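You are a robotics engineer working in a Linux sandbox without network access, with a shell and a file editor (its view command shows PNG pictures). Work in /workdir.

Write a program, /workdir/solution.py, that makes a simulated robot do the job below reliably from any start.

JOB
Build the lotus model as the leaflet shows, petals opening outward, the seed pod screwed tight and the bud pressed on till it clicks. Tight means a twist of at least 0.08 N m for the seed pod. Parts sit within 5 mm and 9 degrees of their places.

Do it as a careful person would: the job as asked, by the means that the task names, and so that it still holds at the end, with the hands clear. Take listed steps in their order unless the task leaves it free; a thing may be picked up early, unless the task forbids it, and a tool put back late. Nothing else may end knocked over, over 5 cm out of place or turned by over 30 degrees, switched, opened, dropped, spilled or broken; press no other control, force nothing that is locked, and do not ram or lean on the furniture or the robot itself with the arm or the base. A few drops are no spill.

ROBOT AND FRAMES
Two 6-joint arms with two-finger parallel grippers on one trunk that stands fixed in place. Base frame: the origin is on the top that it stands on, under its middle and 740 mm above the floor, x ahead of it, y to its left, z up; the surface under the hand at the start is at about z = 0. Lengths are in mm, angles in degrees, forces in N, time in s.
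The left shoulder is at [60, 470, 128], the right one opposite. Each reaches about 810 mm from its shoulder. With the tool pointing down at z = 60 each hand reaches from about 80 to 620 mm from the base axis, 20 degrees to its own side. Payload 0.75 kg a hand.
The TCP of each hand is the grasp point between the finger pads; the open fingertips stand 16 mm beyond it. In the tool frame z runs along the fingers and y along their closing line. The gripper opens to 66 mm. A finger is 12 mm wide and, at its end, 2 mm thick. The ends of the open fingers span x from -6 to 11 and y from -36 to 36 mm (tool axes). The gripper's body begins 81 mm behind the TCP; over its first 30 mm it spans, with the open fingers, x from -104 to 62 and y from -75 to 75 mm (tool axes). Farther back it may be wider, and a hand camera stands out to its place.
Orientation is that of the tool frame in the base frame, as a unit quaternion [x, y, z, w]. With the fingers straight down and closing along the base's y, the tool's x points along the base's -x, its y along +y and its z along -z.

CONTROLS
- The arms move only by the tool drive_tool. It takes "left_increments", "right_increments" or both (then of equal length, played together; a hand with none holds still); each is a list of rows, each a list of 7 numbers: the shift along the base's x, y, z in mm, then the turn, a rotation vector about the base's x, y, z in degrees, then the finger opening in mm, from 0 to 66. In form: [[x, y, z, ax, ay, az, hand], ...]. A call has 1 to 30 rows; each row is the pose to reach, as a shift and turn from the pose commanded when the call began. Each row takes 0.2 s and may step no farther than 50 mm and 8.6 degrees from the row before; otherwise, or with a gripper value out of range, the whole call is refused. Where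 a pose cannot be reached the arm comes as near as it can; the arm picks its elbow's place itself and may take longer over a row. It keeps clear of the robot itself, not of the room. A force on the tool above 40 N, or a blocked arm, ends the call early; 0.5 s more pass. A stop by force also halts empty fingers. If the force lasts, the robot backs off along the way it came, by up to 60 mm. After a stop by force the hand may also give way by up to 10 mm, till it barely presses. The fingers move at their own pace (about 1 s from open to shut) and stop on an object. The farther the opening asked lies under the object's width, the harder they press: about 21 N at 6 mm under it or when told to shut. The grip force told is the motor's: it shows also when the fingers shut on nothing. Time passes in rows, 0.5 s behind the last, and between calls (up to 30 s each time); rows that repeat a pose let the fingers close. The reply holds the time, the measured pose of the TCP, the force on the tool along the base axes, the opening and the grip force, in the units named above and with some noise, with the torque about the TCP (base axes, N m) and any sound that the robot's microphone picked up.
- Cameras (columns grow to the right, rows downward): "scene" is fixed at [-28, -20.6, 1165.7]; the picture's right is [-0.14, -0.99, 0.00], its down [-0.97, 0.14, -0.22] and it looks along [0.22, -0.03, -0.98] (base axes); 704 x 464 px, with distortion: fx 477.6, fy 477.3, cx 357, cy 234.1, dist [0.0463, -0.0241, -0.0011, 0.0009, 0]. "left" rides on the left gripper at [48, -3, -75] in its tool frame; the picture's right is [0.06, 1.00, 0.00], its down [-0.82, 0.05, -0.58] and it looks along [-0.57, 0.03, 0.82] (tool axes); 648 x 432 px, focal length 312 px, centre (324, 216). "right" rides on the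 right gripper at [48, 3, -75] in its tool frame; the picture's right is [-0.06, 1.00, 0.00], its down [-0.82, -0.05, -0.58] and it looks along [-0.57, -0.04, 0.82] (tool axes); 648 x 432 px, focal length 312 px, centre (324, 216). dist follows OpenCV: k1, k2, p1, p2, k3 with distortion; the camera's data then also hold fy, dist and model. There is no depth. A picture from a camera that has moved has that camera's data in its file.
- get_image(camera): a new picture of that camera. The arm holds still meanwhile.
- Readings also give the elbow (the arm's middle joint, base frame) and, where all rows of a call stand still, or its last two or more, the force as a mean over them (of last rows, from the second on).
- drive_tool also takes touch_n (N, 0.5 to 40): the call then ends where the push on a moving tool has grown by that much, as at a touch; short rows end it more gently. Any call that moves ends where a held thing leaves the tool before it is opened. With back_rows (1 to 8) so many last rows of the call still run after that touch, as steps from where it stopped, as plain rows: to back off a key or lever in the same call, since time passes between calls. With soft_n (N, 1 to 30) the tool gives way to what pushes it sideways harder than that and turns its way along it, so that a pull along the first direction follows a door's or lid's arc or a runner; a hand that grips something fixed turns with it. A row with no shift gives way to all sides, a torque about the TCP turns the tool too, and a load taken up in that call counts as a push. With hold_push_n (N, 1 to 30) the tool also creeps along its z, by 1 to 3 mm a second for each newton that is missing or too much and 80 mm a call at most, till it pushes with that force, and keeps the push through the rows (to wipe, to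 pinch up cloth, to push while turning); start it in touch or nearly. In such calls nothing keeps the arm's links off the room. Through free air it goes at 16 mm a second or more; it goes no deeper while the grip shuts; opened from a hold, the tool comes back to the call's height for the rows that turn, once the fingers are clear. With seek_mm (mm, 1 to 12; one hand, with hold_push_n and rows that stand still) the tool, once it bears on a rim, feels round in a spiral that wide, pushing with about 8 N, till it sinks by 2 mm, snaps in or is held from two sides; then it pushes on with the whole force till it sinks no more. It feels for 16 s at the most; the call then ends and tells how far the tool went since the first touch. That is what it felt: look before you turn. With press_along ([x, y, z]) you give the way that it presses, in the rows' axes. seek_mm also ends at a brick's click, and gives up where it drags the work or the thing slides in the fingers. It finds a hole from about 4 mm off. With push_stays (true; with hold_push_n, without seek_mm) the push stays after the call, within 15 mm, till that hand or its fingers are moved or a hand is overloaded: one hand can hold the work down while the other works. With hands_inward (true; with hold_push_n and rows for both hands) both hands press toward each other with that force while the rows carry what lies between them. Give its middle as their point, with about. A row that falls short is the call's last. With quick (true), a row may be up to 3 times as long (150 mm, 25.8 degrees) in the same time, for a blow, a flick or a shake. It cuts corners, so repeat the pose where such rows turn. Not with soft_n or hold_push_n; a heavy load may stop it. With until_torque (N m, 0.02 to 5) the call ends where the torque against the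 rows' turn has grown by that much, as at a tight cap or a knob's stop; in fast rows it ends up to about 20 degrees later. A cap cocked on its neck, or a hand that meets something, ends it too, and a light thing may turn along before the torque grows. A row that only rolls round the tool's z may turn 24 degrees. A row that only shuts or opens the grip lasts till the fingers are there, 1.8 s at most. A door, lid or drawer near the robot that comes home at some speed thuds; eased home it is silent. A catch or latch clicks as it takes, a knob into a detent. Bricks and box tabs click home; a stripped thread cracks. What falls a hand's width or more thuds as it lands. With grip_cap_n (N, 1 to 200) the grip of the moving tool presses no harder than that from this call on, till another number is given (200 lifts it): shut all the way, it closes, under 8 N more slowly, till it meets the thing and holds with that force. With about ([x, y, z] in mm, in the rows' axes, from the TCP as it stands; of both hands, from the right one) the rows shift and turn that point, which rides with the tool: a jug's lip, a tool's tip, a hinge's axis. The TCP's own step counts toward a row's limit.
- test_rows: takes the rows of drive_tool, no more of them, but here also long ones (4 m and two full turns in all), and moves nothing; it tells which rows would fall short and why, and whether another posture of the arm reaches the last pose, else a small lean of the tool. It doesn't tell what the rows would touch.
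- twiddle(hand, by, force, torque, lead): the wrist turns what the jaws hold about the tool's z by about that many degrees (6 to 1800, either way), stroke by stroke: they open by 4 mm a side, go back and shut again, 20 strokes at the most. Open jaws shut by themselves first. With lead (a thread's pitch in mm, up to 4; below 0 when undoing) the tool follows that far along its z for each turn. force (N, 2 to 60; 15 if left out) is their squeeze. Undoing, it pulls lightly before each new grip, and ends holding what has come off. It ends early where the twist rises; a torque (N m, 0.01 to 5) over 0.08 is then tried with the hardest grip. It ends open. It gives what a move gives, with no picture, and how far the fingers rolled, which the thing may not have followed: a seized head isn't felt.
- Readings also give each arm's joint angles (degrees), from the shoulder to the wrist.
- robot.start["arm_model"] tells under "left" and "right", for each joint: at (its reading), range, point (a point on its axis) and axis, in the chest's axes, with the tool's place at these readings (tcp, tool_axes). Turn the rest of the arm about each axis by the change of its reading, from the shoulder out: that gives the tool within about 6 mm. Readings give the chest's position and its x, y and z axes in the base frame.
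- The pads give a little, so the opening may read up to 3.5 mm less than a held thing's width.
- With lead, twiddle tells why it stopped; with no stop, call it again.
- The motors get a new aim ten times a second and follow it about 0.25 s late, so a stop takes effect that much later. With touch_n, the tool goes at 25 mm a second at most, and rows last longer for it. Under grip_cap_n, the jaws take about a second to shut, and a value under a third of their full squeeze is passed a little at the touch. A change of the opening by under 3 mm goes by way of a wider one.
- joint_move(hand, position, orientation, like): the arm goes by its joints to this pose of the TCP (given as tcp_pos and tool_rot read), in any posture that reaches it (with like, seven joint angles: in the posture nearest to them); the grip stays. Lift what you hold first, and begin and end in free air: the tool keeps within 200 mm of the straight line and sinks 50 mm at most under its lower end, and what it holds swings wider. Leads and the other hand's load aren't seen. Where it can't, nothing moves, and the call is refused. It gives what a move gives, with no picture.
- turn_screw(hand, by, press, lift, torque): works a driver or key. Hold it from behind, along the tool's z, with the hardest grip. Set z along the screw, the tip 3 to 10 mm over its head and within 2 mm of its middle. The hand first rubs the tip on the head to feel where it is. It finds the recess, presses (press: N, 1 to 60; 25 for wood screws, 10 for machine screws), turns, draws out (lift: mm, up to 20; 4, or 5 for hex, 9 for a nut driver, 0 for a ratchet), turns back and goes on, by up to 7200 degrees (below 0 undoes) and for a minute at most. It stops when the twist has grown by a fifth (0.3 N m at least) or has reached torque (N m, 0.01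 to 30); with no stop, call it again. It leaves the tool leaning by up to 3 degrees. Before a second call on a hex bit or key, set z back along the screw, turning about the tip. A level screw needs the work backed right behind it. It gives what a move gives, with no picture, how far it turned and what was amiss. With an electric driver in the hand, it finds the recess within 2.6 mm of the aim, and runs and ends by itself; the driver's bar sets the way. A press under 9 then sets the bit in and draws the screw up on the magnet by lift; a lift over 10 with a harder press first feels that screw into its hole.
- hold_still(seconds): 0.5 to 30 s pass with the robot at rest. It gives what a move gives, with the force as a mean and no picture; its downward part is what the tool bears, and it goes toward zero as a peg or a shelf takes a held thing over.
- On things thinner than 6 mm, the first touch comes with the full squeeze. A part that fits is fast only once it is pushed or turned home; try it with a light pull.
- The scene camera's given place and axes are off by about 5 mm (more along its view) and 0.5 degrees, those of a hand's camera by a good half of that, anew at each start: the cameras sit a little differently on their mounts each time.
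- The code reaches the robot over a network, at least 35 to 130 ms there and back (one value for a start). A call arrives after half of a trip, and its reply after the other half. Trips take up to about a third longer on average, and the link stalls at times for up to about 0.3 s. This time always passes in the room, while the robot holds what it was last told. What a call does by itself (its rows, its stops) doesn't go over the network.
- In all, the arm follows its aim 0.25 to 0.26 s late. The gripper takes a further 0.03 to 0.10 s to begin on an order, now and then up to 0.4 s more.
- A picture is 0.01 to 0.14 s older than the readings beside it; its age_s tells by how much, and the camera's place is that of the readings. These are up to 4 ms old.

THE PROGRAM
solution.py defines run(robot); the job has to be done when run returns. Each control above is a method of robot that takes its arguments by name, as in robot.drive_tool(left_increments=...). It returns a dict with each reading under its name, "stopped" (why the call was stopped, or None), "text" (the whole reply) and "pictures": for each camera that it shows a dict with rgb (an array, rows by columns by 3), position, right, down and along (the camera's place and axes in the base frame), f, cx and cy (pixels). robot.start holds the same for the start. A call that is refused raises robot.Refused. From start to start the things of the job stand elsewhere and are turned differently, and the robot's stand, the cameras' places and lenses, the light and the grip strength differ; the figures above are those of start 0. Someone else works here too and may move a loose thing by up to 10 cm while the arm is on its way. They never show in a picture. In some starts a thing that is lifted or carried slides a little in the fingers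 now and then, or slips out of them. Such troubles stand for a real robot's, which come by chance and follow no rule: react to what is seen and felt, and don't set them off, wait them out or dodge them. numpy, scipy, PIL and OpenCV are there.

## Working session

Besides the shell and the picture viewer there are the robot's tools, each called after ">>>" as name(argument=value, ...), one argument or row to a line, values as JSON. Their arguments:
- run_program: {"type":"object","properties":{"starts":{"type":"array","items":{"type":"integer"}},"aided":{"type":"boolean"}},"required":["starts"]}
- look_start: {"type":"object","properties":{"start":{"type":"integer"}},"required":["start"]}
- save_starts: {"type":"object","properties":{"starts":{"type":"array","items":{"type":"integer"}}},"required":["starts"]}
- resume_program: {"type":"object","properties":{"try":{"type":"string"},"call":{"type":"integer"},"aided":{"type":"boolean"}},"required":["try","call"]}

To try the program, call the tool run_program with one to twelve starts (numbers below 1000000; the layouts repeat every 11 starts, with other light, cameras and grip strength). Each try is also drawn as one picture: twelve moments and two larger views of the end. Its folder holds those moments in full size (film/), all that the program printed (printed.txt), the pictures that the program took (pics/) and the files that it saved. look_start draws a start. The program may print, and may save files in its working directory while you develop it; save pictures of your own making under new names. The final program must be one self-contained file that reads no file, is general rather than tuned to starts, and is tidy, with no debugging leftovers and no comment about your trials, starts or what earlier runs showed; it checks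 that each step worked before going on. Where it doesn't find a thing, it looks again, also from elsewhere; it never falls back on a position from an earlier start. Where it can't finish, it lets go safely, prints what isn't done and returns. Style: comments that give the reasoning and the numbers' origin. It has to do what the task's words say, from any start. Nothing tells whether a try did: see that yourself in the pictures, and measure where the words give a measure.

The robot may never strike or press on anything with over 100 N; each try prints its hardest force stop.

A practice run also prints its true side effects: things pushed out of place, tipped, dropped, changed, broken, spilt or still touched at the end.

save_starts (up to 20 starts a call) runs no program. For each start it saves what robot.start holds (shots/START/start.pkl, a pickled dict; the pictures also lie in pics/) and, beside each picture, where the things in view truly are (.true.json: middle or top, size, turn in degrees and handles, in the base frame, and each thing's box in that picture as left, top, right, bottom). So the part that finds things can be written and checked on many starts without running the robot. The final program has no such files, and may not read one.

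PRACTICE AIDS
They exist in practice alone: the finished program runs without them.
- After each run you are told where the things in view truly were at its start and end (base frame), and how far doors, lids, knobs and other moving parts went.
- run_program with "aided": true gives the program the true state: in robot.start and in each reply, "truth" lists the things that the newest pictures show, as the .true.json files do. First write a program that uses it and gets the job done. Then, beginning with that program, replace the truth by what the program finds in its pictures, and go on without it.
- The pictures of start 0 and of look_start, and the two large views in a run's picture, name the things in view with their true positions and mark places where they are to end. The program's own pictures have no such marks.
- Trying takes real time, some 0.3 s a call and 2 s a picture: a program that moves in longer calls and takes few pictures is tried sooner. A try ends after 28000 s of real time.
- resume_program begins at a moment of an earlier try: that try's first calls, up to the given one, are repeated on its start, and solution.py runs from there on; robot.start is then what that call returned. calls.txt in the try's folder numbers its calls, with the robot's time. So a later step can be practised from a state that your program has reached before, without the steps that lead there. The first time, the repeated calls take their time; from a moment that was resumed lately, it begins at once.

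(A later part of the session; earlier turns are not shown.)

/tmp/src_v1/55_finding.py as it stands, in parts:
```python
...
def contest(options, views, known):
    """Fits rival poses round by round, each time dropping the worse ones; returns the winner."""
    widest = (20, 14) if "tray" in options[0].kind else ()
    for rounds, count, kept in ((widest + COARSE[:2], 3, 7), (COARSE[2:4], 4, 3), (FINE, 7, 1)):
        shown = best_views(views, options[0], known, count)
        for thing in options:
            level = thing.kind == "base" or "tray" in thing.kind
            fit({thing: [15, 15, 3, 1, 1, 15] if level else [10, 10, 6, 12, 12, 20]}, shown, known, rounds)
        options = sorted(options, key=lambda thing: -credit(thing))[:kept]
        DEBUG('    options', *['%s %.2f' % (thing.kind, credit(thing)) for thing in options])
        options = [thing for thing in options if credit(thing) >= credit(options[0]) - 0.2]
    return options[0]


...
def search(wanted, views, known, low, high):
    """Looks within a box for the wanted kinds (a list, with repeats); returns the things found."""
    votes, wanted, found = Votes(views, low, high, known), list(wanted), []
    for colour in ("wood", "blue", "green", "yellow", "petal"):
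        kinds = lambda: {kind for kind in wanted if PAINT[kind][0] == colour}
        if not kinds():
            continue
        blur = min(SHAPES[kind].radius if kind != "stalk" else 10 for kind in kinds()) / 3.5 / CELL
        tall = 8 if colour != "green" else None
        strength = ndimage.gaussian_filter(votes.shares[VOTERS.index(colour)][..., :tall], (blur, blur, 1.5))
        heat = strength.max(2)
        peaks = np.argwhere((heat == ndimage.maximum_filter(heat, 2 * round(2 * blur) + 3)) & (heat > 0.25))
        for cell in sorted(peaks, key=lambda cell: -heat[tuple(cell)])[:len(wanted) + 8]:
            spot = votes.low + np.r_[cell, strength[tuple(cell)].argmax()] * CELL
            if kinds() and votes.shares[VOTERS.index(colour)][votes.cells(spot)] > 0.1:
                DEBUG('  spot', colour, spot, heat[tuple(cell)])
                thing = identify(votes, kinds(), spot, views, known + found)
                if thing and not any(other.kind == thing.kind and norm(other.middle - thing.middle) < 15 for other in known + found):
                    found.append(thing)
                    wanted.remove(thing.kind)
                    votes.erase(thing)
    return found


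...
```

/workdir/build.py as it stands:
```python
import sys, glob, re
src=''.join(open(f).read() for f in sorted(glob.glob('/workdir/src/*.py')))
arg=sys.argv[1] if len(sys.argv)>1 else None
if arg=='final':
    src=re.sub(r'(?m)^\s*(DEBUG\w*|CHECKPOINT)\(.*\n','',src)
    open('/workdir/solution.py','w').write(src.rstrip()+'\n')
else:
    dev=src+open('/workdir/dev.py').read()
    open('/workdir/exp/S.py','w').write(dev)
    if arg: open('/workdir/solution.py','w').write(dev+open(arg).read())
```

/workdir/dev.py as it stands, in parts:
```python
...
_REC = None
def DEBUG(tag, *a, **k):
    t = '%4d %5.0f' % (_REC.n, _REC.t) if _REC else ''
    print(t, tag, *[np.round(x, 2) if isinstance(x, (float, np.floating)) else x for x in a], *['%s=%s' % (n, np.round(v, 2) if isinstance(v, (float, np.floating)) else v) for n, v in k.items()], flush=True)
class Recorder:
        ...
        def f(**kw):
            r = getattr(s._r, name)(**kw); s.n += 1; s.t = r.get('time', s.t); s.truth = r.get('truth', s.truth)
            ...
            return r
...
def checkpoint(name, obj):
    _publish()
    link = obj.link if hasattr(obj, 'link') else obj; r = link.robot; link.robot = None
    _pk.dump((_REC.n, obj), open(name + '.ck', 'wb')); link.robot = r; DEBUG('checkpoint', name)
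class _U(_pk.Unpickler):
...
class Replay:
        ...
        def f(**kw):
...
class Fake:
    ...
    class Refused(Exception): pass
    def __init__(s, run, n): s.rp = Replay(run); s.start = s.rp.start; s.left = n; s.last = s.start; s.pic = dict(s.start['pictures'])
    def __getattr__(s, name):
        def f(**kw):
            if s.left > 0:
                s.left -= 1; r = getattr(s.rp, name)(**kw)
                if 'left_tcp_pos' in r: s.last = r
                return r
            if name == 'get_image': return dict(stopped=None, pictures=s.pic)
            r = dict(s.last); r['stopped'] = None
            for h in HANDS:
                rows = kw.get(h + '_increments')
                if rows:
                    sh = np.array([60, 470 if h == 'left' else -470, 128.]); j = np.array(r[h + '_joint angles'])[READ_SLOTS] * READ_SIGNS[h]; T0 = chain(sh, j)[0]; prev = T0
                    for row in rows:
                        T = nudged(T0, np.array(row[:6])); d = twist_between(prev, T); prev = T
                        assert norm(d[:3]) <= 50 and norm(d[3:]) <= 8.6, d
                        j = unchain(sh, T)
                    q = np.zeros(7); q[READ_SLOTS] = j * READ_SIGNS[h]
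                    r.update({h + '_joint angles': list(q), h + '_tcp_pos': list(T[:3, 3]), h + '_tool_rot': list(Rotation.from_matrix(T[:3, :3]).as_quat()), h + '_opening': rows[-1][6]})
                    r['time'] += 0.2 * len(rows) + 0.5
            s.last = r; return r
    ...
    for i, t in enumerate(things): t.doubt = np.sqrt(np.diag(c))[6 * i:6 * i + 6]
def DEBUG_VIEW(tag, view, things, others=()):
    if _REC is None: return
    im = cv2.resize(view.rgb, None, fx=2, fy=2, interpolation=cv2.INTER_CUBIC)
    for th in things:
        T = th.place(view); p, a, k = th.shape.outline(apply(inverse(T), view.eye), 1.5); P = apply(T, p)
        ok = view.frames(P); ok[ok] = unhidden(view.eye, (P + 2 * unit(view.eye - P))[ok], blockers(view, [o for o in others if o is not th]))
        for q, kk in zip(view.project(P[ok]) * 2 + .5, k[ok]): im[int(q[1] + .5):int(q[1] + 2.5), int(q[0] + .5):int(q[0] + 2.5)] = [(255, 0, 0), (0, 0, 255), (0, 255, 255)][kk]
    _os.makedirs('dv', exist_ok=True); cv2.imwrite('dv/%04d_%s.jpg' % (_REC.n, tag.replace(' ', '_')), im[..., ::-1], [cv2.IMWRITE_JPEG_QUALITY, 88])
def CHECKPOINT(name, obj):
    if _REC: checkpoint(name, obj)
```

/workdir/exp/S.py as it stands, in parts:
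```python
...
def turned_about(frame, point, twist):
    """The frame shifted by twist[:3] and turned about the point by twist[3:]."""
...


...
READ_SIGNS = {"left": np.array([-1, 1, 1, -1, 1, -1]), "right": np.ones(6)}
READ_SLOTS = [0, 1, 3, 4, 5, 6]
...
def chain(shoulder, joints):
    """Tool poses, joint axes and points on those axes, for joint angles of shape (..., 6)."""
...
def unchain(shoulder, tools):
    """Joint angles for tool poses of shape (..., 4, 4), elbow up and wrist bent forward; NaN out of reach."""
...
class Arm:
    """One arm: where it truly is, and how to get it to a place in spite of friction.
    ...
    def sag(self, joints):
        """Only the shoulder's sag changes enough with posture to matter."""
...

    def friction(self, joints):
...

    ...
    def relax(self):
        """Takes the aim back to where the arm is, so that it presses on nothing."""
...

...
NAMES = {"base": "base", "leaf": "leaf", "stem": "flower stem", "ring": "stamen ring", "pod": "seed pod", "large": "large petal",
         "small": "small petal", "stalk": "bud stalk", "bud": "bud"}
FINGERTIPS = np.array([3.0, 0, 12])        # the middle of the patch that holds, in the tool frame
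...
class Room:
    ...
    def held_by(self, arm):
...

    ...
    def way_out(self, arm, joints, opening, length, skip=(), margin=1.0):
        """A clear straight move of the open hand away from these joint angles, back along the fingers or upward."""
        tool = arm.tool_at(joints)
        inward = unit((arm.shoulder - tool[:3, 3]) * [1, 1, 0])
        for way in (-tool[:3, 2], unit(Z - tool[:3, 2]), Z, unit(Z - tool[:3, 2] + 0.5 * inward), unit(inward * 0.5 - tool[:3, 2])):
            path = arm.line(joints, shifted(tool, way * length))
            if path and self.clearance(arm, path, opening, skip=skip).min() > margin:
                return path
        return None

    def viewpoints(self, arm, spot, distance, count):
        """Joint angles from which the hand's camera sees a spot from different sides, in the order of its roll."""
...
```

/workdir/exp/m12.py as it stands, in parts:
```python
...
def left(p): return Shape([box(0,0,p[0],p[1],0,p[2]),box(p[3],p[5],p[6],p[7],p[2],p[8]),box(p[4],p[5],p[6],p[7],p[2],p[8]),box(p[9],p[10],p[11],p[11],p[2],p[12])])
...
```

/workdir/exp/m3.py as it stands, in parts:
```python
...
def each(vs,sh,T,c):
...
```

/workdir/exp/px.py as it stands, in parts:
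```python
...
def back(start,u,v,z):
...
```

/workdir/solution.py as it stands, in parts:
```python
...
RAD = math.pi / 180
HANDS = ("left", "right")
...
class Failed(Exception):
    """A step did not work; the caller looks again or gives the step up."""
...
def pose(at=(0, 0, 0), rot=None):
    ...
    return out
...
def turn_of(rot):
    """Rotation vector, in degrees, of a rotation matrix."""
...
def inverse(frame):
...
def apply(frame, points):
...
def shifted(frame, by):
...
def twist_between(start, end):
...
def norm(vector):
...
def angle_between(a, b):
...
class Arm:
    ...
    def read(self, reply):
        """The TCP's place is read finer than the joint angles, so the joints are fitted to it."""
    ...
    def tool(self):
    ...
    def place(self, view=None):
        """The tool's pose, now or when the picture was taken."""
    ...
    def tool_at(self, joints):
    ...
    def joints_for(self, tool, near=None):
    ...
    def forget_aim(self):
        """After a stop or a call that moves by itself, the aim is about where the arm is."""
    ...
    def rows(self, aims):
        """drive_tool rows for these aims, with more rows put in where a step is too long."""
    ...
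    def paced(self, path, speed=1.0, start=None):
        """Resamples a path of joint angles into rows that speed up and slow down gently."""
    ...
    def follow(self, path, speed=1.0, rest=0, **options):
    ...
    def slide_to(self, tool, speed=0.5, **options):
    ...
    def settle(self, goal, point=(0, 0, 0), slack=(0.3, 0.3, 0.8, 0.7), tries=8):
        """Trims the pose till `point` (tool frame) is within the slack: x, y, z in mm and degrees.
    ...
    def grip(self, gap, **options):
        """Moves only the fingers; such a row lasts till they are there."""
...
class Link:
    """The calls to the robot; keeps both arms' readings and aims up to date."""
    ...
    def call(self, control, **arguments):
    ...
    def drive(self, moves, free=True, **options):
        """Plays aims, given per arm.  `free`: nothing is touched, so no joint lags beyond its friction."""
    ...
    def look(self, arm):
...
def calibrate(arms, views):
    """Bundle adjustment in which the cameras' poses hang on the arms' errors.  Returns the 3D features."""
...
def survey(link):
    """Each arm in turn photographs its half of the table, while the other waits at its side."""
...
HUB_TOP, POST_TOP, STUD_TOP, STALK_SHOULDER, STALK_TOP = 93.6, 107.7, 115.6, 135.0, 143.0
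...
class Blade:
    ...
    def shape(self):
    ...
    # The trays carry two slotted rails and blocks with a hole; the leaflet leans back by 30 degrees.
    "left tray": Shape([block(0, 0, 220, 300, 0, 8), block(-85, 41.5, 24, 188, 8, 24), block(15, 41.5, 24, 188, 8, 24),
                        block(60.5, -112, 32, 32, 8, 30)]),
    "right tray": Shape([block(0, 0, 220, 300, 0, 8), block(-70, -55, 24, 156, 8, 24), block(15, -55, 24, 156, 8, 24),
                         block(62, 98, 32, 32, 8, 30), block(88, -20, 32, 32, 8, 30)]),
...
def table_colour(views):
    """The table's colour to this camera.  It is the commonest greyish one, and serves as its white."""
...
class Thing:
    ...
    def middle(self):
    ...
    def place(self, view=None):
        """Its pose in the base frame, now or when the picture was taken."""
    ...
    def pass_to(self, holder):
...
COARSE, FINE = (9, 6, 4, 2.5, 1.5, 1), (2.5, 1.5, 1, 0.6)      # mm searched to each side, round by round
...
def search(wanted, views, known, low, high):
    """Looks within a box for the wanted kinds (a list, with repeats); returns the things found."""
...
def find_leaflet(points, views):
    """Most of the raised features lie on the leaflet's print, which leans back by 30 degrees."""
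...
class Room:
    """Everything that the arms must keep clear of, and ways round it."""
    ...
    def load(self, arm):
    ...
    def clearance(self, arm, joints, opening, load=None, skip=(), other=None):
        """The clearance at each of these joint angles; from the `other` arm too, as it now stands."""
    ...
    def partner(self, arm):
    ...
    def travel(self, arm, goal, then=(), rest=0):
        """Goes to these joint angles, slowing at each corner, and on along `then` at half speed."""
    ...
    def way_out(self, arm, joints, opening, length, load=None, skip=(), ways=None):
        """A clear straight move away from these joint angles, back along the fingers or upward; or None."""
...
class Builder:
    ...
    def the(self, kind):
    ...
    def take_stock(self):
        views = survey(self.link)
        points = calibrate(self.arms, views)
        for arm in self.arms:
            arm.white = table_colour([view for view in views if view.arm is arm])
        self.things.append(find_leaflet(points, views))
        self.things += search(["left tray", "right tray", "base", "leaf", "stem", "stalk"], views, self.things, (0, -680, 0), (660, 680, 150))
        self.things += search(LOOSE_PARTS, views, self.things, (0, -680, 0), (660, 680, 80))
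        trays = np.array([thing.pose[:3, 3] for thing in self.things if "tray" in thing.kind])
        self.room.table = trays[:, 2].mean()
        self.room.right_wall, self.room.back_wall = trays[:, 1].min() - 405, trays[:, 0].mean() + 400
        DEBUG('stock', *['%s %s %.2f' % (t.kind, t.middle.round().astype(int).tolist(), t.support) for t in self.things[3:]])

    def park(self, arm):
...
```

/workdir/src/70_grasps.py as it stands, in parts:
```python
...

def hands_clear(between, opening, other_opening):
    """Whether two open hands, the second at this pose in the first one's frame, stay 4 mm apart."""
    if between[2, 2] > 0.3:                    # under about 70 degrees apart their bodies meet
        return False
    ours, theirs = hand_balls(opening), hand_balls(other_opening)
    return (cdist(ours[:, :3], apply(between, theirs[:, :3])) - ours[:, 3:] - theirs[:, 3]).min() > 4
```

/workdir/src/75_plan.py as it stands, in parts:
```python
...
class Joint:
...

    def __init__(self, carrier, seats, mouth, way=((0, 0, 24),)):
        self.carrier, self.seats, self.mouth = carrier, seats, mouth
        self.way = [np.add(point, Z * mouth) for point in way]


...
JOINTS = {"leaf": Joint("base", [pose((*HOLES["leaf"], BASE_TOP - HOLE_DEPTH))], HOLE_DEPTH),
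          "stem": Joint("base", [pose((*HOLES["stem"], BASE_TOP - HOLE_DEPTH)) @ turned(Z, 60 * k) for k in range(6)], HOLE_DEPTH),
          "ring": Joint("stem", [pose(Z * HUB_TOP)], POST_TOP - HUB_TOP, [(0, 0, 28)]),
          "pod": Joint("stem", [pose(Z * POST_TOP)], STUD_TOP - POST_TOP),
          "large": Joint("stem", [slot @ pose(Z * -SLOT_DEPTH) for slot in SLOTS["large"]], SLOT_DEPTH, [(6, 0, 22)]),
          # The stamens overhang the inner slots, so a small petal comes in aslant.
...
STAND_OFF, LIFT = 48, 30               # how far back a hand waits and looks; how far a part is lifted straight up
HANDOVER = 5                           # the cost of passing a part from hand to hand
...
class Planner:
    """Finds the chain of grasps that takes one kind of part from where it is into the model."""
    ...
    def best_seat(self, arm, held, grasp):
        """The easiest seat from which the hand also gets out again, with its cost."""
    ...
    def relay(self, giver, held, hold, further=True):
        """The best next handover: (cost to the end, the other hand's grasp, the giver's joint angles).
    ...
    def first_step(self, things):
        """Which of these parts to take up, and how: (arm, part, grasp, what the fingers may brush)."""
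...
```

```bash
cd /workdir; cat > src/80_hands.py <<'EOF'


# ---------------------------------------------------------------- handling the parts

class Lost(Failed):
    """A picture does not show a part where it should be."""

    def __init__(self, thing):
        super().__init__("the %s is not where it was" % NAMES[thing.kind])
        self.thing = thing


BORNE_OUT = 0.5                        # right poses get a support of 0.6 to 0.95, wrong ones seldom as much as this
WIDE = COARSE[1:] + (0.6,)
# How far a pose may be off (x, y, z, turns).  In the hand a part slides along the pads and swivels between them.
LYING, IN_HAND, STEADY, IN_MODEL = [4, 4, 1.5, 3, 3, 4], [2, 1, 2, 4, 8, 4], [0.7, 0.5, 0.7, 1.5, 2.5, 1.5], [2, 2, 1, 0.5, 0.5, 2]
SLIPS = [np.array(twist, float) for twist in ((0, 0, 0, 0, 0, 0), (0, 0, 6, 0, 0, 0), (0, 0, 0, 0, 15, 0), (0, 0, 0, 0, -15, 0),
                                              (0, 0, 4, 0, 35, 0), (0, 0, 4, 0, -35, 0))]
OFFSETS = np.moveaxis(np.mgrid[-4:4.1:0.25, -4:4.1:0.25], 0, -1)


class Hands:
    """Takes parts up, passes them on and puts them in, each time by sight."""

    def __init__(self, room):
        self.room, self.link = room, room.link

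    def sight(self, thing, views, spread, changes=SLIPS[:1], riders=(), loose=()):
        """Fits a part to pictures, from further first guesses if it fits badly."""
        first, fits = thing.pose, []
        for twist in changes:
            thing.pose = turned_about(first, FINGERTIPS, twist)
            fit({thing: spread}, views, self.room.things, WIDE, riders, loose)
            fits.append((thing.support, thing.pose))
            if thing.support > 0.72:
                break
        thing.support, thing.pose = max(fits, key=lambda option: option[0])
        DEBUG('  sight', thing.kind, [round(each[0], 2) for each in fits], moved=moved(thing, first))
        DEBUG_VIEW('sight ' + thing.kind, views, [thing], self.room.things)
        if thing.support < BORNE_OUT:
            thing.pose = first
            raise Lost(thing)

    def approach(self, arm, thing, grasp, brushed):
        """Brings the open fingers round the part, after a look from close by."""
        room = self.room

        def way_in(length):
            path = room.way_out(arm, arm.joints_for(thing.place() @ grasp.tool), grasp.opening, length, brushed, -1.5)
            if path is None:
                raise Failed("no room to reach the %s" % NAMES[thing.kind])
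            return path[-1]

        arm.gap = max(grasp.opening, 50)                 # wide open, the fingers hide less
        room.travel(arm, way_in(STAND_OFF), rest=2)
        self.sight(thing, [self.link.look(arm)], LYING if thing.holder is None else [2.5, 2.5, 2.5, 2, 2, 2])
        goal, near = thing.place() @ grasp.tool, arm.tool_at(way_in(26))
        arm.gap = grasp.opening
        arm.slide_to(near, 0.4, rest=2)
        arm.settle(near, FINGERTIPS, (1.5, 3, 2), 2)
        arm.slide_to(goal, 0.2)
        off = arm.settle(goal, FINGERTIPS, (1.0, 0.9, 2), 4)
        DEBUG('  at grasp', off, twist_between(goal, arm.tool))
        if off > 2.5:
            raise Failed("the fingers did not get round the %s" % NAMES[thing.kind])

    def close_on(self, arm, thing, grasp):
        """Shuts the fingers; they draw the part to their middle and square it up."""
        arm.grip(0)
        DEBUG('  gripped', grasp.name, opening=arm.opening, width=grasp.width)
        if not grasp.width - 6 < arm.opening < grasp.width + 4:
            arm.grip(grasp.opening)
            arm.slide_to(arm.tool @ pose(Z * -STAND_OFF))
            raise Failed("the fingers did not close on the %s" % NAMES[thing.kind])
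        thing.pass_to(arm)
        point, closing = apply(thing.pose, grasp.point), thing.pose[:3, :3] @ grasp.tool[:3, 1]
        thing.pose, thing.grasp = turned_about(thing.pose, point, np.r_[-point * Y, np.cross(closing, Y) / RAD]), grasp

    def pick(self, arm, thing, grasp, brushed):
        self.room.park(self.room.partner(arm))
        self.approach(arm, thing, grasp, brushed)
        self.close_on(arm, thing, grasp)
        arm.slide_to(shifted(arm.tool, Z * LIFT), 0.3, rest=2)
        self.sight(thing, [self.link.look(arm)], IN_HAND, SLIPS)

    def hand_over(self, giver, thing, grasp, joints):
        room, taker, hold = self.room, self.room.partner(giver), thing.grasp
        if room.clearance(giver, joints, giver.opening, room.load(giver), other=taker)[0] < 20:
            room.park(taker)
        room.travel(giver, joints, rest=2)
        self.sight(thing, [self.link.look(giver)], IN_HAND, SLIPS)
        if not hands_clear(thing.pose @ grasp.tool, hold.opening, grasp.opening, 2):
            raise Failed("the %s has shifted in the hand" % NAMES[thing.kind])
        CHECKPOINT('offer', self)
        self.approach(taker, thing, grasp, [])
        self.close_on(taker, thing, grasp)
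        giver.grip(hold.opening)
        giver.slide_to(giver.tool @ pose(Z * -STAND_OFF), 0.3, rest=2)
        views = [self.link.look(taker), self.link.look(giver)]
        self.sight(thing, views, IN_HAND, SLIPS, loose=views[1:])

    def let_go(self, arm, thing, holder):
        """Opens the fingers a little and draws them back."""
        arm.relax()
        arm.grip(thing.grasp.opening - 3)
        thing.pass_to(holder)
        path = self.room.way_out(arm, arm.joints, arm.opening, STAND_OFF, margin=-1) or self.room.way_out(
            arm, arm.joints, arm.opening, STAND_OFF, margin=-np.inf)
        arm.follow(path, 0.25, rest=2)


class Fitting:
    """One attempt to put a held part into its seat."""

    def __init__(self, hands, arm, thing, seat):
        self.hands, self.room, self.link = hands, hands.room, hands.link
        self.arm, self.thing, self.seat, self.joint = arm, thing, seat, JOINTS[thing.kind]
        self.carrier = self.room.the(self.joint.carrier)
        self.riders = [other for other in self.room.things if other.holder is self.carrier and other.kind in ("ring", "pod")]

    def tool_for(self, foot):
        """The tool's pose that puts the part upright with its foot at this point of the seat's frame."""
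        return self.carrier.place() @ self.seat @ pose(foot) @ inverse(self.thing.pose)

    def placed(self):
        """The part's pose in the seat's frame."""
        return inverse(self.carrier.place() @ self.seat) @ self.thing.place()

    def watch(self, views, held, carried):
        """Fits part and carrier to the same pictures, so that the arm's and the camera's errors drop out."""
        firsts = self.thing.pose, self.carrier.pose
        fit({self.thing: held, self.carrier: carried}, views, self.room.things, COARSE[2:] + (0.6,), self.riders)
        DEBUG('  watch', '%.2f %.2f' % (self.thing.support, self.carrier.support), held=moved(self.thing, firsts[0]), car=moved(self.carrier, firsts[1]), at=self.placed()[:3, 3])
        DEBUG_VIEW('watch ' + self.thing.kind, views[-1:], [self.thing, self.carrier], self.room.things)
        for thing, first in zip((self.thing, self.carrier), firsts):
            if thing.support < BORNE_OUT - 0.1:
                self.thing.pose, self.carrier.pose = firsts
                raise Lost(thing)

    def hover(self):
        """Comes down to the mouth; the part may have slid on the way here, and the model may have been moved."""
        arm, way = self.arm, self.joint.way
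        self.room.park(self.room.partner(arm))
        self.room.travel(arm, arm.joints_for(self.tool_for(way[0])), rest=2)
        views = [self.link.look(arm)]
        self.hands.sight(self.thing, views, IN_HAND, SLIPS)
        self.hands.sight(self.carrier, views, IN_MODEL, riders=self.riders)
        for point in [way[0], *way[1:], Z * (self.joint.mouth + 5)]:
            arm.slide_to(self.tool_for(point), 0.2)
        arm.settle(self.tool_for(point), self.thing.pose[:3, 3], (1.0, 1.5, 1.5), 3)
        self.watch(views + [self.link.look(arm)], STEADY, IN_MODEL)

    def enter(self):
        """Pecks at the mouth till the part goes in.

        The mouth catches from about 1 mm off, and sight and friction each err by about 0.7 mm.  Each miss
        rules out a patch of the places where the mouth may be, and the next peck aims at the likeliest left.
        """
        arm, mouth = self.arm, self.joint.mouth
        belief = 1 / (1 + (OFFSETS ** 2).sum(2) / 1.5) ** 3
        for _ in range(9):
            aim = OFFSETS[np.unravel_index(ndimage.gaussian_filter(belief, 2.5).argmax(), belief.shape)]
            off = arm.settle(self.tool_for([*aim, mouth + 2.5]), self.thing.pose[:3, 3], (0.4, 1.0, 1.5), 4)
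            above = self.placed()[:3, 3]
            arm.slide_to(self.tool_for([*aim, mouth - 4]), 0.08, free=False)
            DEBUG('  peck', aim, off, above=above, felt=self.placed()[:3, 3])
            self.watch([self.link.look(arm)], IN_HAND, np.multiply(IN_MODEL, 0.3))
            if self.placed()[2, 3] < mouth - self.joint.bite:
                return
            belief *= 1 - 0.8 * np.exp(-((OFFSETS - (aim + above[:2]) / 2) ** 2).sum(2) ** 2)
            arm.slide_to(shifted(arm.tool, Z * 4), 0.1)
            self.watch([self.link.look(arm)], STEADY, np.multiply(IN_MODEL, 0.3))
        raise Failed("the %s would not go in" % NAMES[self.thing.kind])

    def press(self, beyond):
        """Pushes on along the seat's axis; the soft arm presses with 1 to 2 N for each mm that it is aimed too far."""
        axis = (self.carrier.place() @ self.seat)[:3, 2]
        reply = self.arm.slide_to(shifted(self.arm.tool, -axis * (self.placed()[2, 3] + beyond)), 0.1, free=False)
        DEBUG('  pressed', beyond, self.placed()[:3, 3], self.arm.force)
        return reply

    def push_home(self):
        for beyond in (2, 4, 7):
            self.press(beyond)
            if self.placed()[2, 3] < 1.2:
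                return

    def click_home(self):
        for beyond in (4, 8, 12, 16, 20):
            self.press(beyond)

    def screw_home(self):
        arm = self.arm
        for stroke in range(10):
            for roll in (-150, 150) if stroke else (150,):
                if roll < 0:
                    self.thing.pass_to(self.carrier)
                    arm.relax()
                    arm.grip(44)
                    arm.follow([np.r_[arm.joints[:5], roll]], rest=1)
                    self.watch([self.link.look(arm)], [0.3, 0.3, 1, 1, 1, 0.1], np.multiply(IN_MODEL, 0.5))
                    goal = arm.tool_at(arm.joints)
                    goal = shifted(goal, (self.thing.place() @ self.thing.grasp.tool - goal)[:3, 3])
                    arm.settle(goal, Z * 10, (0.5, 1.5, 1.5), 3)
                    arm.grip(0, grip_cap_n=8)
                    self.thing.pass_to(arm)
                else:
                    aims = [np.r_[arm.aim[:5], each[5]] for each in arm.paced([np.r_[arm.joints[:5], roll]])]
                    reply = self.link.drive({arm: aims}, free=False, may_stop=True, until_torque=0.06)
                    DEBUG('  stroke', stroke, arm.joints[5], self.placed()[:3, 3], reply[arm.name + '_wrist_torque'], arm.opening)
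            if reply["stopped"]:
                break
        CHECKPOINT('snug', self)
        reply = self.link.call("twiddle", hand=arm.name, by=120, force=15, torque=0.1, lead=1.0)
        DEBUG('  twiddle', reply['text'][-500:])
        arm.forget_aim()
        arm.grip(44, grip_cap_n=200)

    def run(self):
        self.hover()
        CHECKPOINT('hover', self)
        self.enter()
        {"pod": self.screw_home, "bud": self.click_home}.get(self.thing.kind, self.push_home)()
        self.hands.let_go(self.arm, self.thing, self.carrier)
        self.watch([self.link.look(self.arm)], [1, 1, 2, 3, 3, 3], np.multiply(IN_MODEL, 0.5))
        placed = self.placed()
        DEBUG('  left', placed[:3, 3], turn_of(placed[:3, :3]))
        if norm(placed[:3, 3]) > 3.5 or angle_between(placed[:3, 2], Z) > 7:
            self.thing.pass_to(None)
            raise Failed("the %s does not sit right" % NAMES[self.thing.kind])
EOF
cat > src/90_job.py <<'EOF'


# ---------------------------------------------------------------- the job

ORDER = ["leaf", "stem", "ring", "pod"] + ["large"] * 6 + ["small"] * 6 + ["stalk", "bud"]       # as on the leaflet
TALL = ("base", "leaf", "stem", "stalk")
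TABLE = np.array([(0, -680, 0), (660, 680, 150)])


class Builder:
    def __init__(self, robot):
        self.link = Link(robot)
        self.room = Room(self.link)
        self.hands = Hands(self.room)

    def missing(self):
        """The kinds of the parts whose place is not known."""
        kinds = ["base"] + ORDER
        for thing in self.room.things:
            if thing.kind in kinds:
                kinds.remove(thing.kind)
        return kinds

    def undone(self):
        kinds = list(ORDER)
        for thing in self.room.things:
            if isinstance(thing.holder, Thing):
                kinds.remove(thing.kind)
        return kinds

    def find(self, views, low, high):
        things = self.room.things
        for tall in (True, False):
            wanted = [kind for kind in self.missing() if (kind in TALL) == tall]
            if wanted:
                things += search(wanted, views, things, np.maximum(low, TABLE[0]), np.minimum(high, [*TABLE[1, :2], 150 if tall else 80]))

    def take_stock(self):
        room, views = self.room, survey(self.link)
        points = calibrate(room.arms, views)
        for arm in room.arms:
            arm.white = table_colour([view for view in views if view.arm is arm])
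        room.things.append(find_leaflet(points, views))
        room.things += search(["left tray", "right tray", *TALL], views, room.things, *TABLE)
        self.find(views, *TABLE)
        # The table stands in a corner of the room, and the trays keep their places on it.
        trays = np.array([thing.pose[:3, 3] for thing in room.things if "tray" in thing.kind])
        room.table, room.right_wall, room.back_wall = trays[:, 2].mean(), trays[:, 1].min() - 405, trays[:, 0].mean() + 400
        DEBUG('stock', *['%s %s %.2f' % (t.kind, t.middle.round().astype(int).tolist(), t.support) for t in room.things[3:]])

    def photograph(self, spot, distance, count):
        """Pictures of a spot from several sides, by the free hand that gets round it best."""
        room = self.room
        tours = [(room.viewpoints(arm, spot, distance, count), arm) for arm in room.arms if not room.held_by(arm)]
        tour, arm = max(tours, key=lambda option: len(option[0]) - norm(option[1].shoulder - spot) / 300)
        room.park(room.partner(arm))
        arm.gap, views = 66, []
        for joints in tour:
            room.travel(arm, joints, rest=2)
            views.append(self.link.look(arm))
        return views

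    def look_for(self, spot):
        spot = np.clip(spot * [1, 1, 0], (100, -560, 0), (520, 560, 0))
        self.find(self.photograph(spot, 290, 5), spot - [170, 170, 0], spot + 170)

    def mount(self, kind):
        room, planner = self.room, Planner(self.room, kind)
        thing = next((thing for thing in room.things if thing.kind == kind and thing.holder in room.arms), None)
        if thing is None:
            arm, thing, grasp, brushed = planner.first_step([each for each in room.things if each.kind == kind and not each.holder])
            thing.spoilt.append(grasp.name)
            self.hands.pick(arm, thing, grasp, brushed)
        for _ in range(4):
            arm = thing.holder
            cost, seat = planner.best_seat(arm, thing.pose, thing.grasp)
            onward, grasp, joints = planner.relay(arm, thing.pose, thing.grasp) if cost > HANDOVER + 3 else (np.inf, None, None)
            DEBUG('next', arm.name, fit=cost, relay=onward, grasp=grasp and grasp.name, at=grasp and arm.tool_at(joints)[:3, 3].round())
            if onward < cost:
                self.hands.hand_over(arm, thing, grasp, joints)
            elif seat is not None:
                return Fitting(self.hands, arm, thing, seat).run()
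        raise Failed("the %s can't be fitted as it is held" % NAMES[kind])

    def recover(self, trouble):
        room = self.room
        if isinstance(trouble, Lost):
            thing, arm = trouble.thing, trouble.thing.holder
            spot = thing.middle
            room.things.remove(thing)
            if arm in room.arms:
                arm.grip(66)
            self.look_for(spot)

    def build(self):
        setbacks = 0
        while self.undone() and setbacks < 6:
            CHECKPOINT('before_%s' % self.undone()[0], self)
            try:
                self.mount(self.undone()[0])
            except Failed as trouble:
                DEBUG('TROUBLE', trouble, trace=True)
                setbacks += 1
                self.recover(trouble)
        for arm in self.room.arms:
            self.room.park(arm)
EOF
python3 - <<'EOF'
import re
p='/workdir/src/70_grasps.py'; s=open(p).read()
s=s.replace('''def hands_clear(between, opening, other_opening):
    """Whether two open hands, the second at this pose in the first one's frame, stay 4 mm apart."""''','''def hands_clear(between, opening, other_opening, margin=4):
    """Whether two open hands, the second at this pose in the first one's frame, stay apart."""''').replace('.min() > 4\n','.min() > margin\n')
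open(p,'w').write(s)
p='/workdir/src/75_plan.py'; s=open(p).read()
s=s.replace('''    def __init__(self, carrier, seats, mouth, way=((0, 0, 24),)):
        self.carrier, self.seats, self.mouth = carrier, seats, mouth''','''    def __init__(self, carrier, seats, mouth, way=((0, 0, 24),), bite=2.0):
        self.carrier, self.seats, self.mouth, self.bite = carrier, seats, mouth, bite''').replace('STUD_TOP - POST_TOP),','STUD_TOP - POST_TOP, bite=0.9),')
open(p,'w').write(s)
p='/workdir/dev.py'; s=open(p).read()
s=s.replace('''def DEBUG(tag, *a, **k):
''','''def DEBUG(tag, *a, trace=False, **k):
    if trace: k['where'] = ' < '.join('%s:%d' % (f.name, f.lineno) for f in _tb.extract_tb(_sys.exc_info()[2])[::-1][:5])
''')
s=s.replace('''def DEBUG_VIEW(tag, view, things, others=()):
    if _REC is None: return
''','''def moved(thing, first):
    at = FINGERTIPS if isinstance(thing.holder, Arm) else apply(first, thing.shape.centre)
    return np.r_[apply(thing.pose @ inverse(first), at) - at, twist_between(first, thing.pose)[3:]].round(1)
def DEBUG_VIEW(tag, view, things, others=()):
    if _REC is None: return
    if isinstance(view, list): return [DEBUG_VIEW(tag + ' ' + v.arm.name[0], v, things, others) for v in view]
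''')
s=s.replace("    if _REC: checkpoint(name, obj)","    if _REC: checkpoint('ck/%04d_%s' % (_REC.n, name), obj)")
s=s.replace("_pk.dump((_REC.n, obj), open(name + '.ck', 'wb')); link.robot = r; DEBUG('checkpoint', name)","_os.makedirs('ck', exist_ok=True); _pk.dump((_REC.n, obj), open(name + '.ck', 'wb')); link.robot = r")
s+='''
def dev_run(robot, until=None):
    import resource
    robot = Recorder(robot); b = Builder(robot)
    try: b.take_stock(); b.build()
    except Exception: _tb.print_exc(file=_sys.stdout)
    DEBUG('END', b.undone(), cpu=_time.process_time(), mb=resource.getrusage(0).ru_maxrss // 1024)
'''
open(p,'w').write(s)
EOF
cat > exp/e8.py <<'EOF'
ORDER[:] = ['leaf','stem','ring','pod','large','large','large','small','small','small','stalk','bud']
def run(robot):
    Builder.missing = lambda s: [k for k in ['base','leaf','stem','ring','pod','stalk','bud']+['large','small']*(6-0) ] and _missing(s)
    dev_run(robot)
def _missing(s):
    kinds=['base','leaf','stem','ring','pod','stalk','bud']+['large','small']*6
    for t in s.room.things:
        if t.kind in kinds: kinds.remove(t.kind)
    return kinds
EOF
cat > exp/dry.py <<'EOF'
import runpy,sys,os
os.makedirs('/tmp/dry',exist_ok=True); os.chdir('/tmp/dry')
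g=runpy.run_path('/workdir/solution.py'); G=g['run'].__globals__
real=G['fit']; fake=G['Fake'](sys.argv[1],int(sys.argv[2]))
def fit(spreads,views,others,rounds=(),riders=(),loose=(),**k):
    if fake.left>0 or not fake.moved: return real(spreads,views,others,rounds,riders,loose,**k)
    for t in list(spreads)+list(riders): t.support,t.seen=.9,200
G['fit']=fit; G['DEBUG_VIEW']=lambda *a,**k:0
close=G['Hands'].close_on
def close_on(s,arm,thing,grasp): fake.width[arm.name]=grasp.width-1; close(s,arm,thing,grasp)
G['Hands'].close_on=close_on
G['run'](fake)
EOF
python3 - <<'EOF'
p='/workdir/dev.py'; s=open(p).read()
s=s.replace("s.pic = dict(s.start['pictures'])","s.pic = dict(s.start['pictures']); s.moved = False; s.width = {h: 0 for h in HANDS}")
s=s.replace("r = dict(s.last); r['stopped'] = None","r = dict(s.last); r['stopped'] = None; r['text'] = ''; s.moved = True")
s=s.replace("h + '_opening': rows[-1][6]})","h + '_opening': rows[-1][6] or s.width[h]})")
open(p,'w').write(s)
EOF
export OMP_NUM_THREADS=1 OPENBLAS_NUM_THREADS=1; python3 build.py exp/e8.py; grep -c . runs/009_start11/calls.txt; time python3 exp/dry.py 009_start11 63 2>&1 | cut -c1-200 | grep -v 'sight\|watch' | tail -120
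```

```text
63
  63   104     options ring 0.63 ring 0.41
  63   104     options ring 0.62
  63   104   spot petal [324. 160.  28.] 0.94
  63   104     options large 0.94 large 0.94 large 0.52 large 0.52 large 0.47 bud 0.44 large 0.43
  63   104     options large 0.85 large 0.85
  63   104     options large 0.86
  63   104     options large 0.95 large 0.70
  63   104     options large 0.85
  63   104     options large 0.86
  63   104   spot petal [500. 248.   4.] 0.93
  63   104     options large 0.92 large 0.53 large 0.48 small 0.47 small 0.44 small 0.41 small 0.35
  63   104     options large 0.83
  63   104     options large 0.82
  63   104     options large 0.93 large 0.69
  63   104     options large 0.83
  63   104     options large 0.82
  63   104   spot petal [424. 360.   8.] 0.92
  63   104     options large 0.95 large 0.80 large 0.48 small 0.43 bud 0.39 large 0.38 small 0.38
  63   104     options large 0.89 large 0.89
  63   104     options large 0.91
  63   104     options large 0.96 large 0.73
  63   104     options large 0.90
  63   104     options large 0.91
  63   104   spot petal [176.  60.   0.] 0.87
  63   104     options large 0.80 small 0.50 large 0.47 bud 0.47 bud 0.44 small 0.43 bud 0.43
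  63   104     options large 0.76
  63   104     options large 0.73
  63   104     options large 0.90 large 0.90 large 0.88 large 0.58 large 0.55
  63   104     options large 0.76 large 0.76 large 0.76
  63   104     options large 0.74
  63   104   spot petal [ 460. -348.    0.] 0.84
  63   104     options small 0.89 small 0.65 small 0.52 small 0.39 small 0.38 small 0.22 large 0.22
  63   104     options small 0.87
  63   104     options small 0.87
  63   104     options small 0.94 small 0.88
  63   104     options small 0.87 small 0.77
  63   104     options small 0.87
  63   104   spot petal [156. 156.   0.] 0.83
  63   104     options large 0.96 large 0.71 large 0.68 large 0.48 bud 0.42 small 0.41 small 0.40
  63   104     options large 0.83
  63   104     options large 0.88
  63   104     options large 0.96 large 0.78
  63   104     options large 0.83 large 0.58
  63   104     options large 0.88
  63   104   spot petal [ 60. 332.   0.] 0.82
  63   104     options large 0.92 large 0.55 large 0.53 small 0.47 large 0.45 small 0.42 bud 0.40
  63   104     options large 0.70
  63   104     options large 0.70
  63   104     options large 0.92 large 0.89 large 0.88 large 0.73 large 0.37
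  63   104     options large 0.70 large 0.70 large 0.70
  63   104     options large 0.70
  63   104   spot petal [ 348. -572.    0.] 0.74
  63   104     options small 0.86 small 0.83 small 0.61 small 0.60 small 0.53 bud 0.49 bud 0.45
  63   104     options small 0.77 small 0.77
  63   104     options small 0.76
  63   104     options small 0.88 small 0.80
  63   104     options small 0.77 small 0.72
  63   104     options small 0.75
  63   104   spot petal [ 284. -500.   24.] 0.74
  63   104     options small 0.91 small 0.68 small 0.66 bud 0.65 bud 0.61 bud 0.59 bud 0.55
  63   104     options small 0.82
  63   104     options small 0.81
  63   104     options small 0.92 small 0.80
  63   104     options small 0.82 small 0.68
  63   104     options small 0.81
  63   104   spot petal [ 292. -604.    0.] 0.73
  63   104     options small 0.94 small 0.57 small 0.52 bud 0.52 small 0.51 bud 0.50 bud 0.50
  63   104     options small 0.83
  63   104     options small 0.80
  63   104     options small 0.91 small 0.76
  63   104     options small 0.84 small 0.65
  63   104     options small 0.80
  63   104   spot petal [ 384. -456.   12.] 0.7
  63   104     options small 0.94 bud 0.62 small 0.56 small 0.56 bud 0.54 bud 0.54 small 0.54
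  63   104     options small 0.82
  63   104     options small 0.84
  63   104     options small 0.93 small 0.87
  63   104     options small 0.84 small 0.77
  63   104     options small 0.84
  63   104   spot petal [ 356. -144.   20.] 0.59
  63   104     options bud 0.84 bud 0.67 bud 0.63 bud 0.60 small 0.42 small 0.29 small 0.28
  63   104     options bud 0.71 bud 0.66
  63   104     options bud 0.71
  63   104   spot petal [ 220. -540.    0.] 0.46
  63   104     options small 0.50 small 0.41 small 0.33 small 0.29 small 0.22 small 0.16
  63   104     options small 0.43 small 0.42 small 0.36
  63   104     options small 0.70
  63   104     options small 0.94 small 0.80 small 0.79 small 0.64 small 0.38
  63   104     options small 0.82 small 0.81 small 0.80
  63   104     options small 0.84
  63   104 stock leaflet [540, -110, 131] 0.34 right tray [303, -378, 14] 0.67 left tray [301, 193, 14] 0.65 base [215, -111, 13] 0.61 stem [362, 81, 70] 0.78 leaf [129, -316, 34] 0.73 stalk [391, -39
  63   104 plan right [ 129. -316.   34.] round 0 0 0 cost=0.01 brushed=0
  69   112   at grasp 0.15 [-0.04 -0.1  -0.15 -0.12  0.07 -0.  ]
  70   113   gripped round 0 0 0 opening=16.3 width=17.3
  72   115 next right fit=0.0 relay=inf grasp=None at=None
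  85   129   peck [0. 0.] 8.19 above=[ 1.21  0.92 30.68] felt=[-1.48 -0.26 11.46]
  87   130   pressed 2 [-2.65 -0.94 -6.43] [6.7 1.1 3.9]
  91   134   left [-1.37  0.37 -3.33] [-0.85  0.64  0.24]
  91   134 TROUBLE the leaf does not sit right where=run:1882 < mount:1965 < build:1983
  91   134 plan right [ 259. -146.   35.] round 0 -15 0 cost=2.55 brushed=0
  97   142   at grasp 0.78 [ 0.03  0.03 -0.76 -0.55  0.45  0.12]
  98   143   gripped round 0 -15 0 opening=16.3 width=17.3
 100   145 next right fit=0.25 relay=inf grasp=None at=None
 113   157   peck [0. 0.] 9.53 above=[ 0.83  0.67 32.03] felt=[-1.6   0.22 11.88]
 115   159   pressed 2 [-3.21  0.42 -6.04] [6.7 1.1 3.9]
 119   163   left [-1.5   1.48 -2.4 ] [0.35 0.69 0.19]
 119   163 plan left [362.  81.  70.] round 0 15 30 cost=0.44 brushed=0
 127   176   at grasp 0.25 [-0.03  0.02 -0.12  0.01 -0.49  0.08]
 128   177   gripped round 0 15 30 opening=14.8 width=15.8
 130   178 next left fit=0.26 relay=inf grasp=None at=None
 139   190   peck [0. 0.] 0.67 above=[-0.21 -0.15 21.82] felt=[ 2.2   1.02 29.88]
 144   193   peck [0.25 0.25] 0.94 above=[-0.09  0.1  21.86] felt=[ 0.04  0.08 12.74]
 146   195   pressed 2 [ 0.5   0.76 -0.44] [ 0.5 -0.5  0. ]
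 150   199   left [2.71 1.26 9.11] [ 0.64 -1.02  0.25]
 150   199 TROUBLE the flower stem does not sit right where=run:1882 < mount:1965 < build:1983
 150   199 TROUBLE no way was found to take up the flower stem where=first_step:1652 < mount:1954 < build:1983
 150   199 TROUBLE no way was found to take up the flower stem where=first_step:1652 < mount:1954 < build:1983
 150   199 TROUBLE no way was found to take up the flower stem where=first_step:1652 < mount:1954 < build:1983
 150   199 TROUBLE no way was found to take up the flower stem where=first_step:1652 < mount:1954 < build:1983
 151   203 END ['stem', 'ring', 'pod', 'large', 'large', 'large', 'small', 'small', 'small', 'stalk', 'bud'] cpu=35.0 mb=238
real	0m35.276s
user	0m34.297s
sys	0m0.806s
```

```bash
cd /workdir; sed -i "s/DEBUG('    options'/DEBUG_FIND('    options'/; s/DEBUG('  spot'/DEBUG_FIND('  spot'/" src/55_finding.py
python3 - <<'EOF'
p='/workdir/dev.py'; s=open(p).read()
s=s.replace("j = np.array(r[h + '_joint angles'])[READ_SLOTS] * READ_SIGNS[h]; T0 = chain(sh, j)[0]; prev = T0",
 "j = np.array(r[h + '_joint angles'])[READ_SLOTS] * READ_SIGNS[h]; A = Arm.__new__(Arm); T0 = chain(sh, s.aim.get(h, j - A.sag(j)))[0]; prev = T0")
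s=s.replace("                        j = unchain(sh, T)\n","                        s.aim[h] = unchain(sh, T); to = s.aim[h] + A.sag(j); j = np.clip(j, to - A.friction(j), to + A.friction(j)); T = chain(sh, j)[0]\n")
s=s.replace("s.moved = False;","s.moved = False; s.aim = {};")
s+='''
VERBOSE = False
def DEBUG_FIND(*a, **k):
    if VERBOSE: DEBUG(*a, **k)
'''
open(p,'w').write(s)
EOF
export OMP_NUM_THREADS=1 OPENBLAS_NUM_THREADS=1; python3 build.py exp/e8.py; time python3 exp/dry.py 009_start11 63 2>&1 | cut -c1-160 | grep -v 'sight\|watch\|pressed\|at grasp\|stroke' | tail -70
```

```text
  63   104 calib errors=[[ 0.6   0.1  -0.   -1.63  0.65  0.64  0.05 -0.46  0.03 -0.07 -0.08 -0.35  0.06 -3.28  0.15 -0.03  0.01]
 [ 1.42 -0.27  0.28 -4.2  -0.81 -2.28 -0.05  0.46 -0.03 -0.24  0.08 -1.15  0.85 -0.37  0.2   0.23 -0.03]] leftover=[0.06 0.06 0.05 0.01 0.01 0.01] n=2848 px=0.2
  63   104 stock leaflet [540, -110, 131] 0.34 right tray [303, -378, 14] 0.67 left tray [301, 193, 14] 0.65 base [215, -111, 13] 0.61 stem [362, 81, 70] 0.78 l
  63   104 plan right [ 129. -316.   34.] round 0 0 0 cost=0.01 brushed=0
  68   112   gripped round 0 0 0 opening=16.3 width=17.3
  70   114 next right fit=0.0 relay=inf grasp=None at=None
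  77   121   peck [0. 0.] 0.2 above=[ 0.05 -0.06 22.52] felt=[ 0.07 -0.08 15.99]
  83   127   left [ 0.07 -0.08 -2.01] [-0.    0.   -0.02]
  83   127 plan left [362.  81.  70.] round 0 15 30 cost=0.44 brushed=0
  91   139   gripped round 0 15 30 opening=14.8 width=15.8
  93   141 next left fit=0.29 relay=inf grasp=None at=None
 101   152   peck [0. 0.] 0.85 above=[-0.29 -0.18 22.87] felt=[ 0.06 -0.12 15.98]
 107   158   left [ 0.07 -0.13 -2.  ] [-0.02 -0.01 -0.  ]
 107   158 plan right [ 300. -334.   19.] round 0 0 0 cost=0.03 brushed=0
 113   170   gripped round 0 0 0 opening=34.6 width=35.6
 115   172 next right fit=0.03 relay=inf grasp=None at=None
 122   180   peck [0. 0.] 0.25 above=[-0.05 -0.08 16.66] felt=[-0.   -0.   10.09]
 128   185   left [-0.   -0.   -2.01] [-0.  0. -0.]
 128   185 plan right [368. -89.  16.] round 0 0 0 cost=0.0 brushed=0
 133   194   gripped round 0 0 0 opening=30.7 width=31.7
 135   196 next right fit=0.0 relay=inf grasp=None at=None
 142   204   peck [0. 0.] 0.25 above=[ 0.03 -0.03 10.44] felt=[ 0.   -0.    3.89]
 226   403   twiddle 
 231   408   left [-0.   -0.    3.89] [ -0.     0.   163.65]
 231   408 TROUBLE the seed pod does not sit right where=run:1882 < mount:1965 < build:1983
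 231   408 TROUBLE no way was found to take up the seed pod where=first_step:1652 < mount:1954 < build:1983
 231   408 TROUBLE no way was found to take up the seed pod where=first_step:1652 < mount:1954 < build:1983
 231   408 TROUBLE no way was found to take up the seed pod where=first_step:1652 < mount:1954 < build:1983
 231   408 TROUBLE no way was found to take up the seed pod where=first_step:1652 < mount:1954 < build:1983
 231   408 TROUBLE no way was found to take up the seed pod where=first_step:1652 < mount:1954 < build:1983
 232   412 END ['pod', 'large', 'large', 'large', 'small', 'small', 'small', 'stalk', 'bud'] cpu=42.14 mb=239
real	0m42.321s
user	0m41.430s
sys	0m0.819s
```

```bash
cd /workdir; cat >> exp/e8.py <<'EOF'
_run=Fitting.run
def _lenient(s):
    try: _run(s)
    except Failed as e:
        if 'sit right' not in str(e): raise
        DEBUG('NOT SEATED'); s.thing.pass_to(s.carrier)
Fitting.run=_lenient
EOF
export OMP_NUM_THREADS=1 OPENBLAS_NUM_THREADS=1; python3 build.py exp/e8.py; time python3 exp/dry.py 009_start11 63 2>&1 | cut -c1-160 | grep -v 'sight\|watch\|pressed\|at grasp\|stroke' | tail -50
```

```text
 251   440 next right fit=0.0 relay=inf grasp=None at=None
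 260   458   peck [0. 0.] 0.41 above=[ 0.11 -0.12 14.61] felt=[0.01 0.07 7.97]
 266   463   left [ 0.02  0.15 -2.03] [ 0.02 -0.   -0.03]
 266   463 plan left [494. 257.   3.] across 0.55 1 -15 1 8 cost=6.65 brushed=0
 272   473   gripped across 0.55 1 -15 1 8 opening=49.2 width=50.2
 274   475 next left fit=inf relay=6.04 grasp=flat -1 0 at=[220. 200. 150.]
 282   489   gripped flat -1 0 opening=2 width=3
 286   492 next right fit=0.0 relay=inf grasp=None at=None
 295   507   peck [0. 0.] 0.49 above=[ 0.01  0.2  14.61] felt=[0.11 0.16 7.76]
 301   513   left [ 0.22  0.33 -2.24] [ 0.04 -0.04 -0.02]
 301   513 plan left [314. 162.  25.] across 0.65 1 -15 1 8 cost=7.1 brushed=0
 307   525   gripped across 0.65 1 -15 1 8 opening=46.3 width=47.3
 309   527 next left fit=inf relay=6.06 grasp=flat 1 0 at=[220. 100. 150.]
 316   538   gripped flat 1 0 opening=2 width=3
 320   541 next right fit=0.1 relay=inf grasp=None at=None
 328   552   peck [0. 0.] 0.47 above=[-0.08 -0.17 14.6 ] felt=[-0.   -0.    7.99]
 334   558   left [-0.   -0.   -2.01] [-0.  0. -0.]
 334   558 plan right [ 292. -501.   18.] across 0.55 -1 -15 1 5 cost=7.87 brushed=0
 339   567   gripped across 0.55 -1 -15 1 5 opening=31.95 width=32.95
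 341   569 next right fit=inf relay=6.07 grasp=flat 1 0 at=[220. 100. 150.]
 350   585   gripped flat 1 0 opening=2 width=3
 354   588 next left fit=0.0 relay=inf grasp=None at=None
 363   601   peck [0. 0.] 0.25 above=[ 0.08  0.06 14.53] felt=[0.07 0.06 6.37]
 369   607   left [-0.01  0.01 -0.65] [ 0.01 -0.02 -0.  ]
 369   607 plan right [ 394. -455.   10.] tab -1 -15 1 5 cost=8.1 brushed=0
 376   620   gripped tab -1 -15 1 5 opening=7.85 width=8.85
 378   622 next right fit=inf relay=6.11 grasp=flat 1 0 at=[ 400. -100.  150.]
 387   639   gripped flat 1 0 opening=2 width=3
 391   642 next left fit=0.0 relay=inf grasp=None at=None
 400   654   peck [0. 0.] 0.15 above=[-0.03  0.02 14.5 ] felt=[-0.03  0.03  5.63]
 406   660   left [-0.2   0.18 -1.3 ] [-0.07 -0.07 -0.02]
 406   660 plan right [ 356. -576.    2.] tab -1 -15 1 2 cost=10.02 brushed=0
 412   671   gripped tab -1 -15 1 2 opening=7.85 width=8.85
 414   673 next right fit=inf relay=6.81 grasp=flat -1 -30 at=[ 400. -200.  150.]
 422   688   gripped flat -1 -30 opening=2 width=3
 426   691 next left fit=0.73 relay=inf grasp=None at=None
 436   708   peck [0. 0.] 0.31 above=[-0.03  0.12 14.46] felt=[-0.17  0.01  7.97]
 442   713   left [-0.19  0.01 -2.1 ] [ 0.01  0.   -0.02]
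 442   713 plan right [ 391. -397.   83.] round 0 30 0 cost=0.29 brushed=0
 448   724   gripped round 0 30 0 opening=8.8 width=9.8
 450   726 next right fit=0.03 relay=inf grasp=None at=None
 457   733   peck [0. 0.] 0.7 above=[-0.28 -0.02 22.75] felt=[ 0.   -0.   15.99]
 463   739   left [ 0.   -0.   -2.01] [-0. -0. -0.]
 463   739 plan right [ 354. -161.   14.] round 0 75 0 cost=1.93 brushed=0
 469   749   gripped round 0 75 0 opening=32.2 width=33.2
 471   751 next right fit=1.78 relay=inf grasp=None at=None
 479   763   peck [0. 0.] 0.55 above=[-0.2  -0.1  10.34] felt=[ 0.02 -0.01  3.74]
 489   772   left [  0.11  -0.05 -20.26] [ 0.21 -0.04  0.02]
 489   772 NOT SEATED
 491   778 END [] cpu=60.82 mb=248
real	1m1.120s
user	1m0.004s
sys	0m0.994s
```

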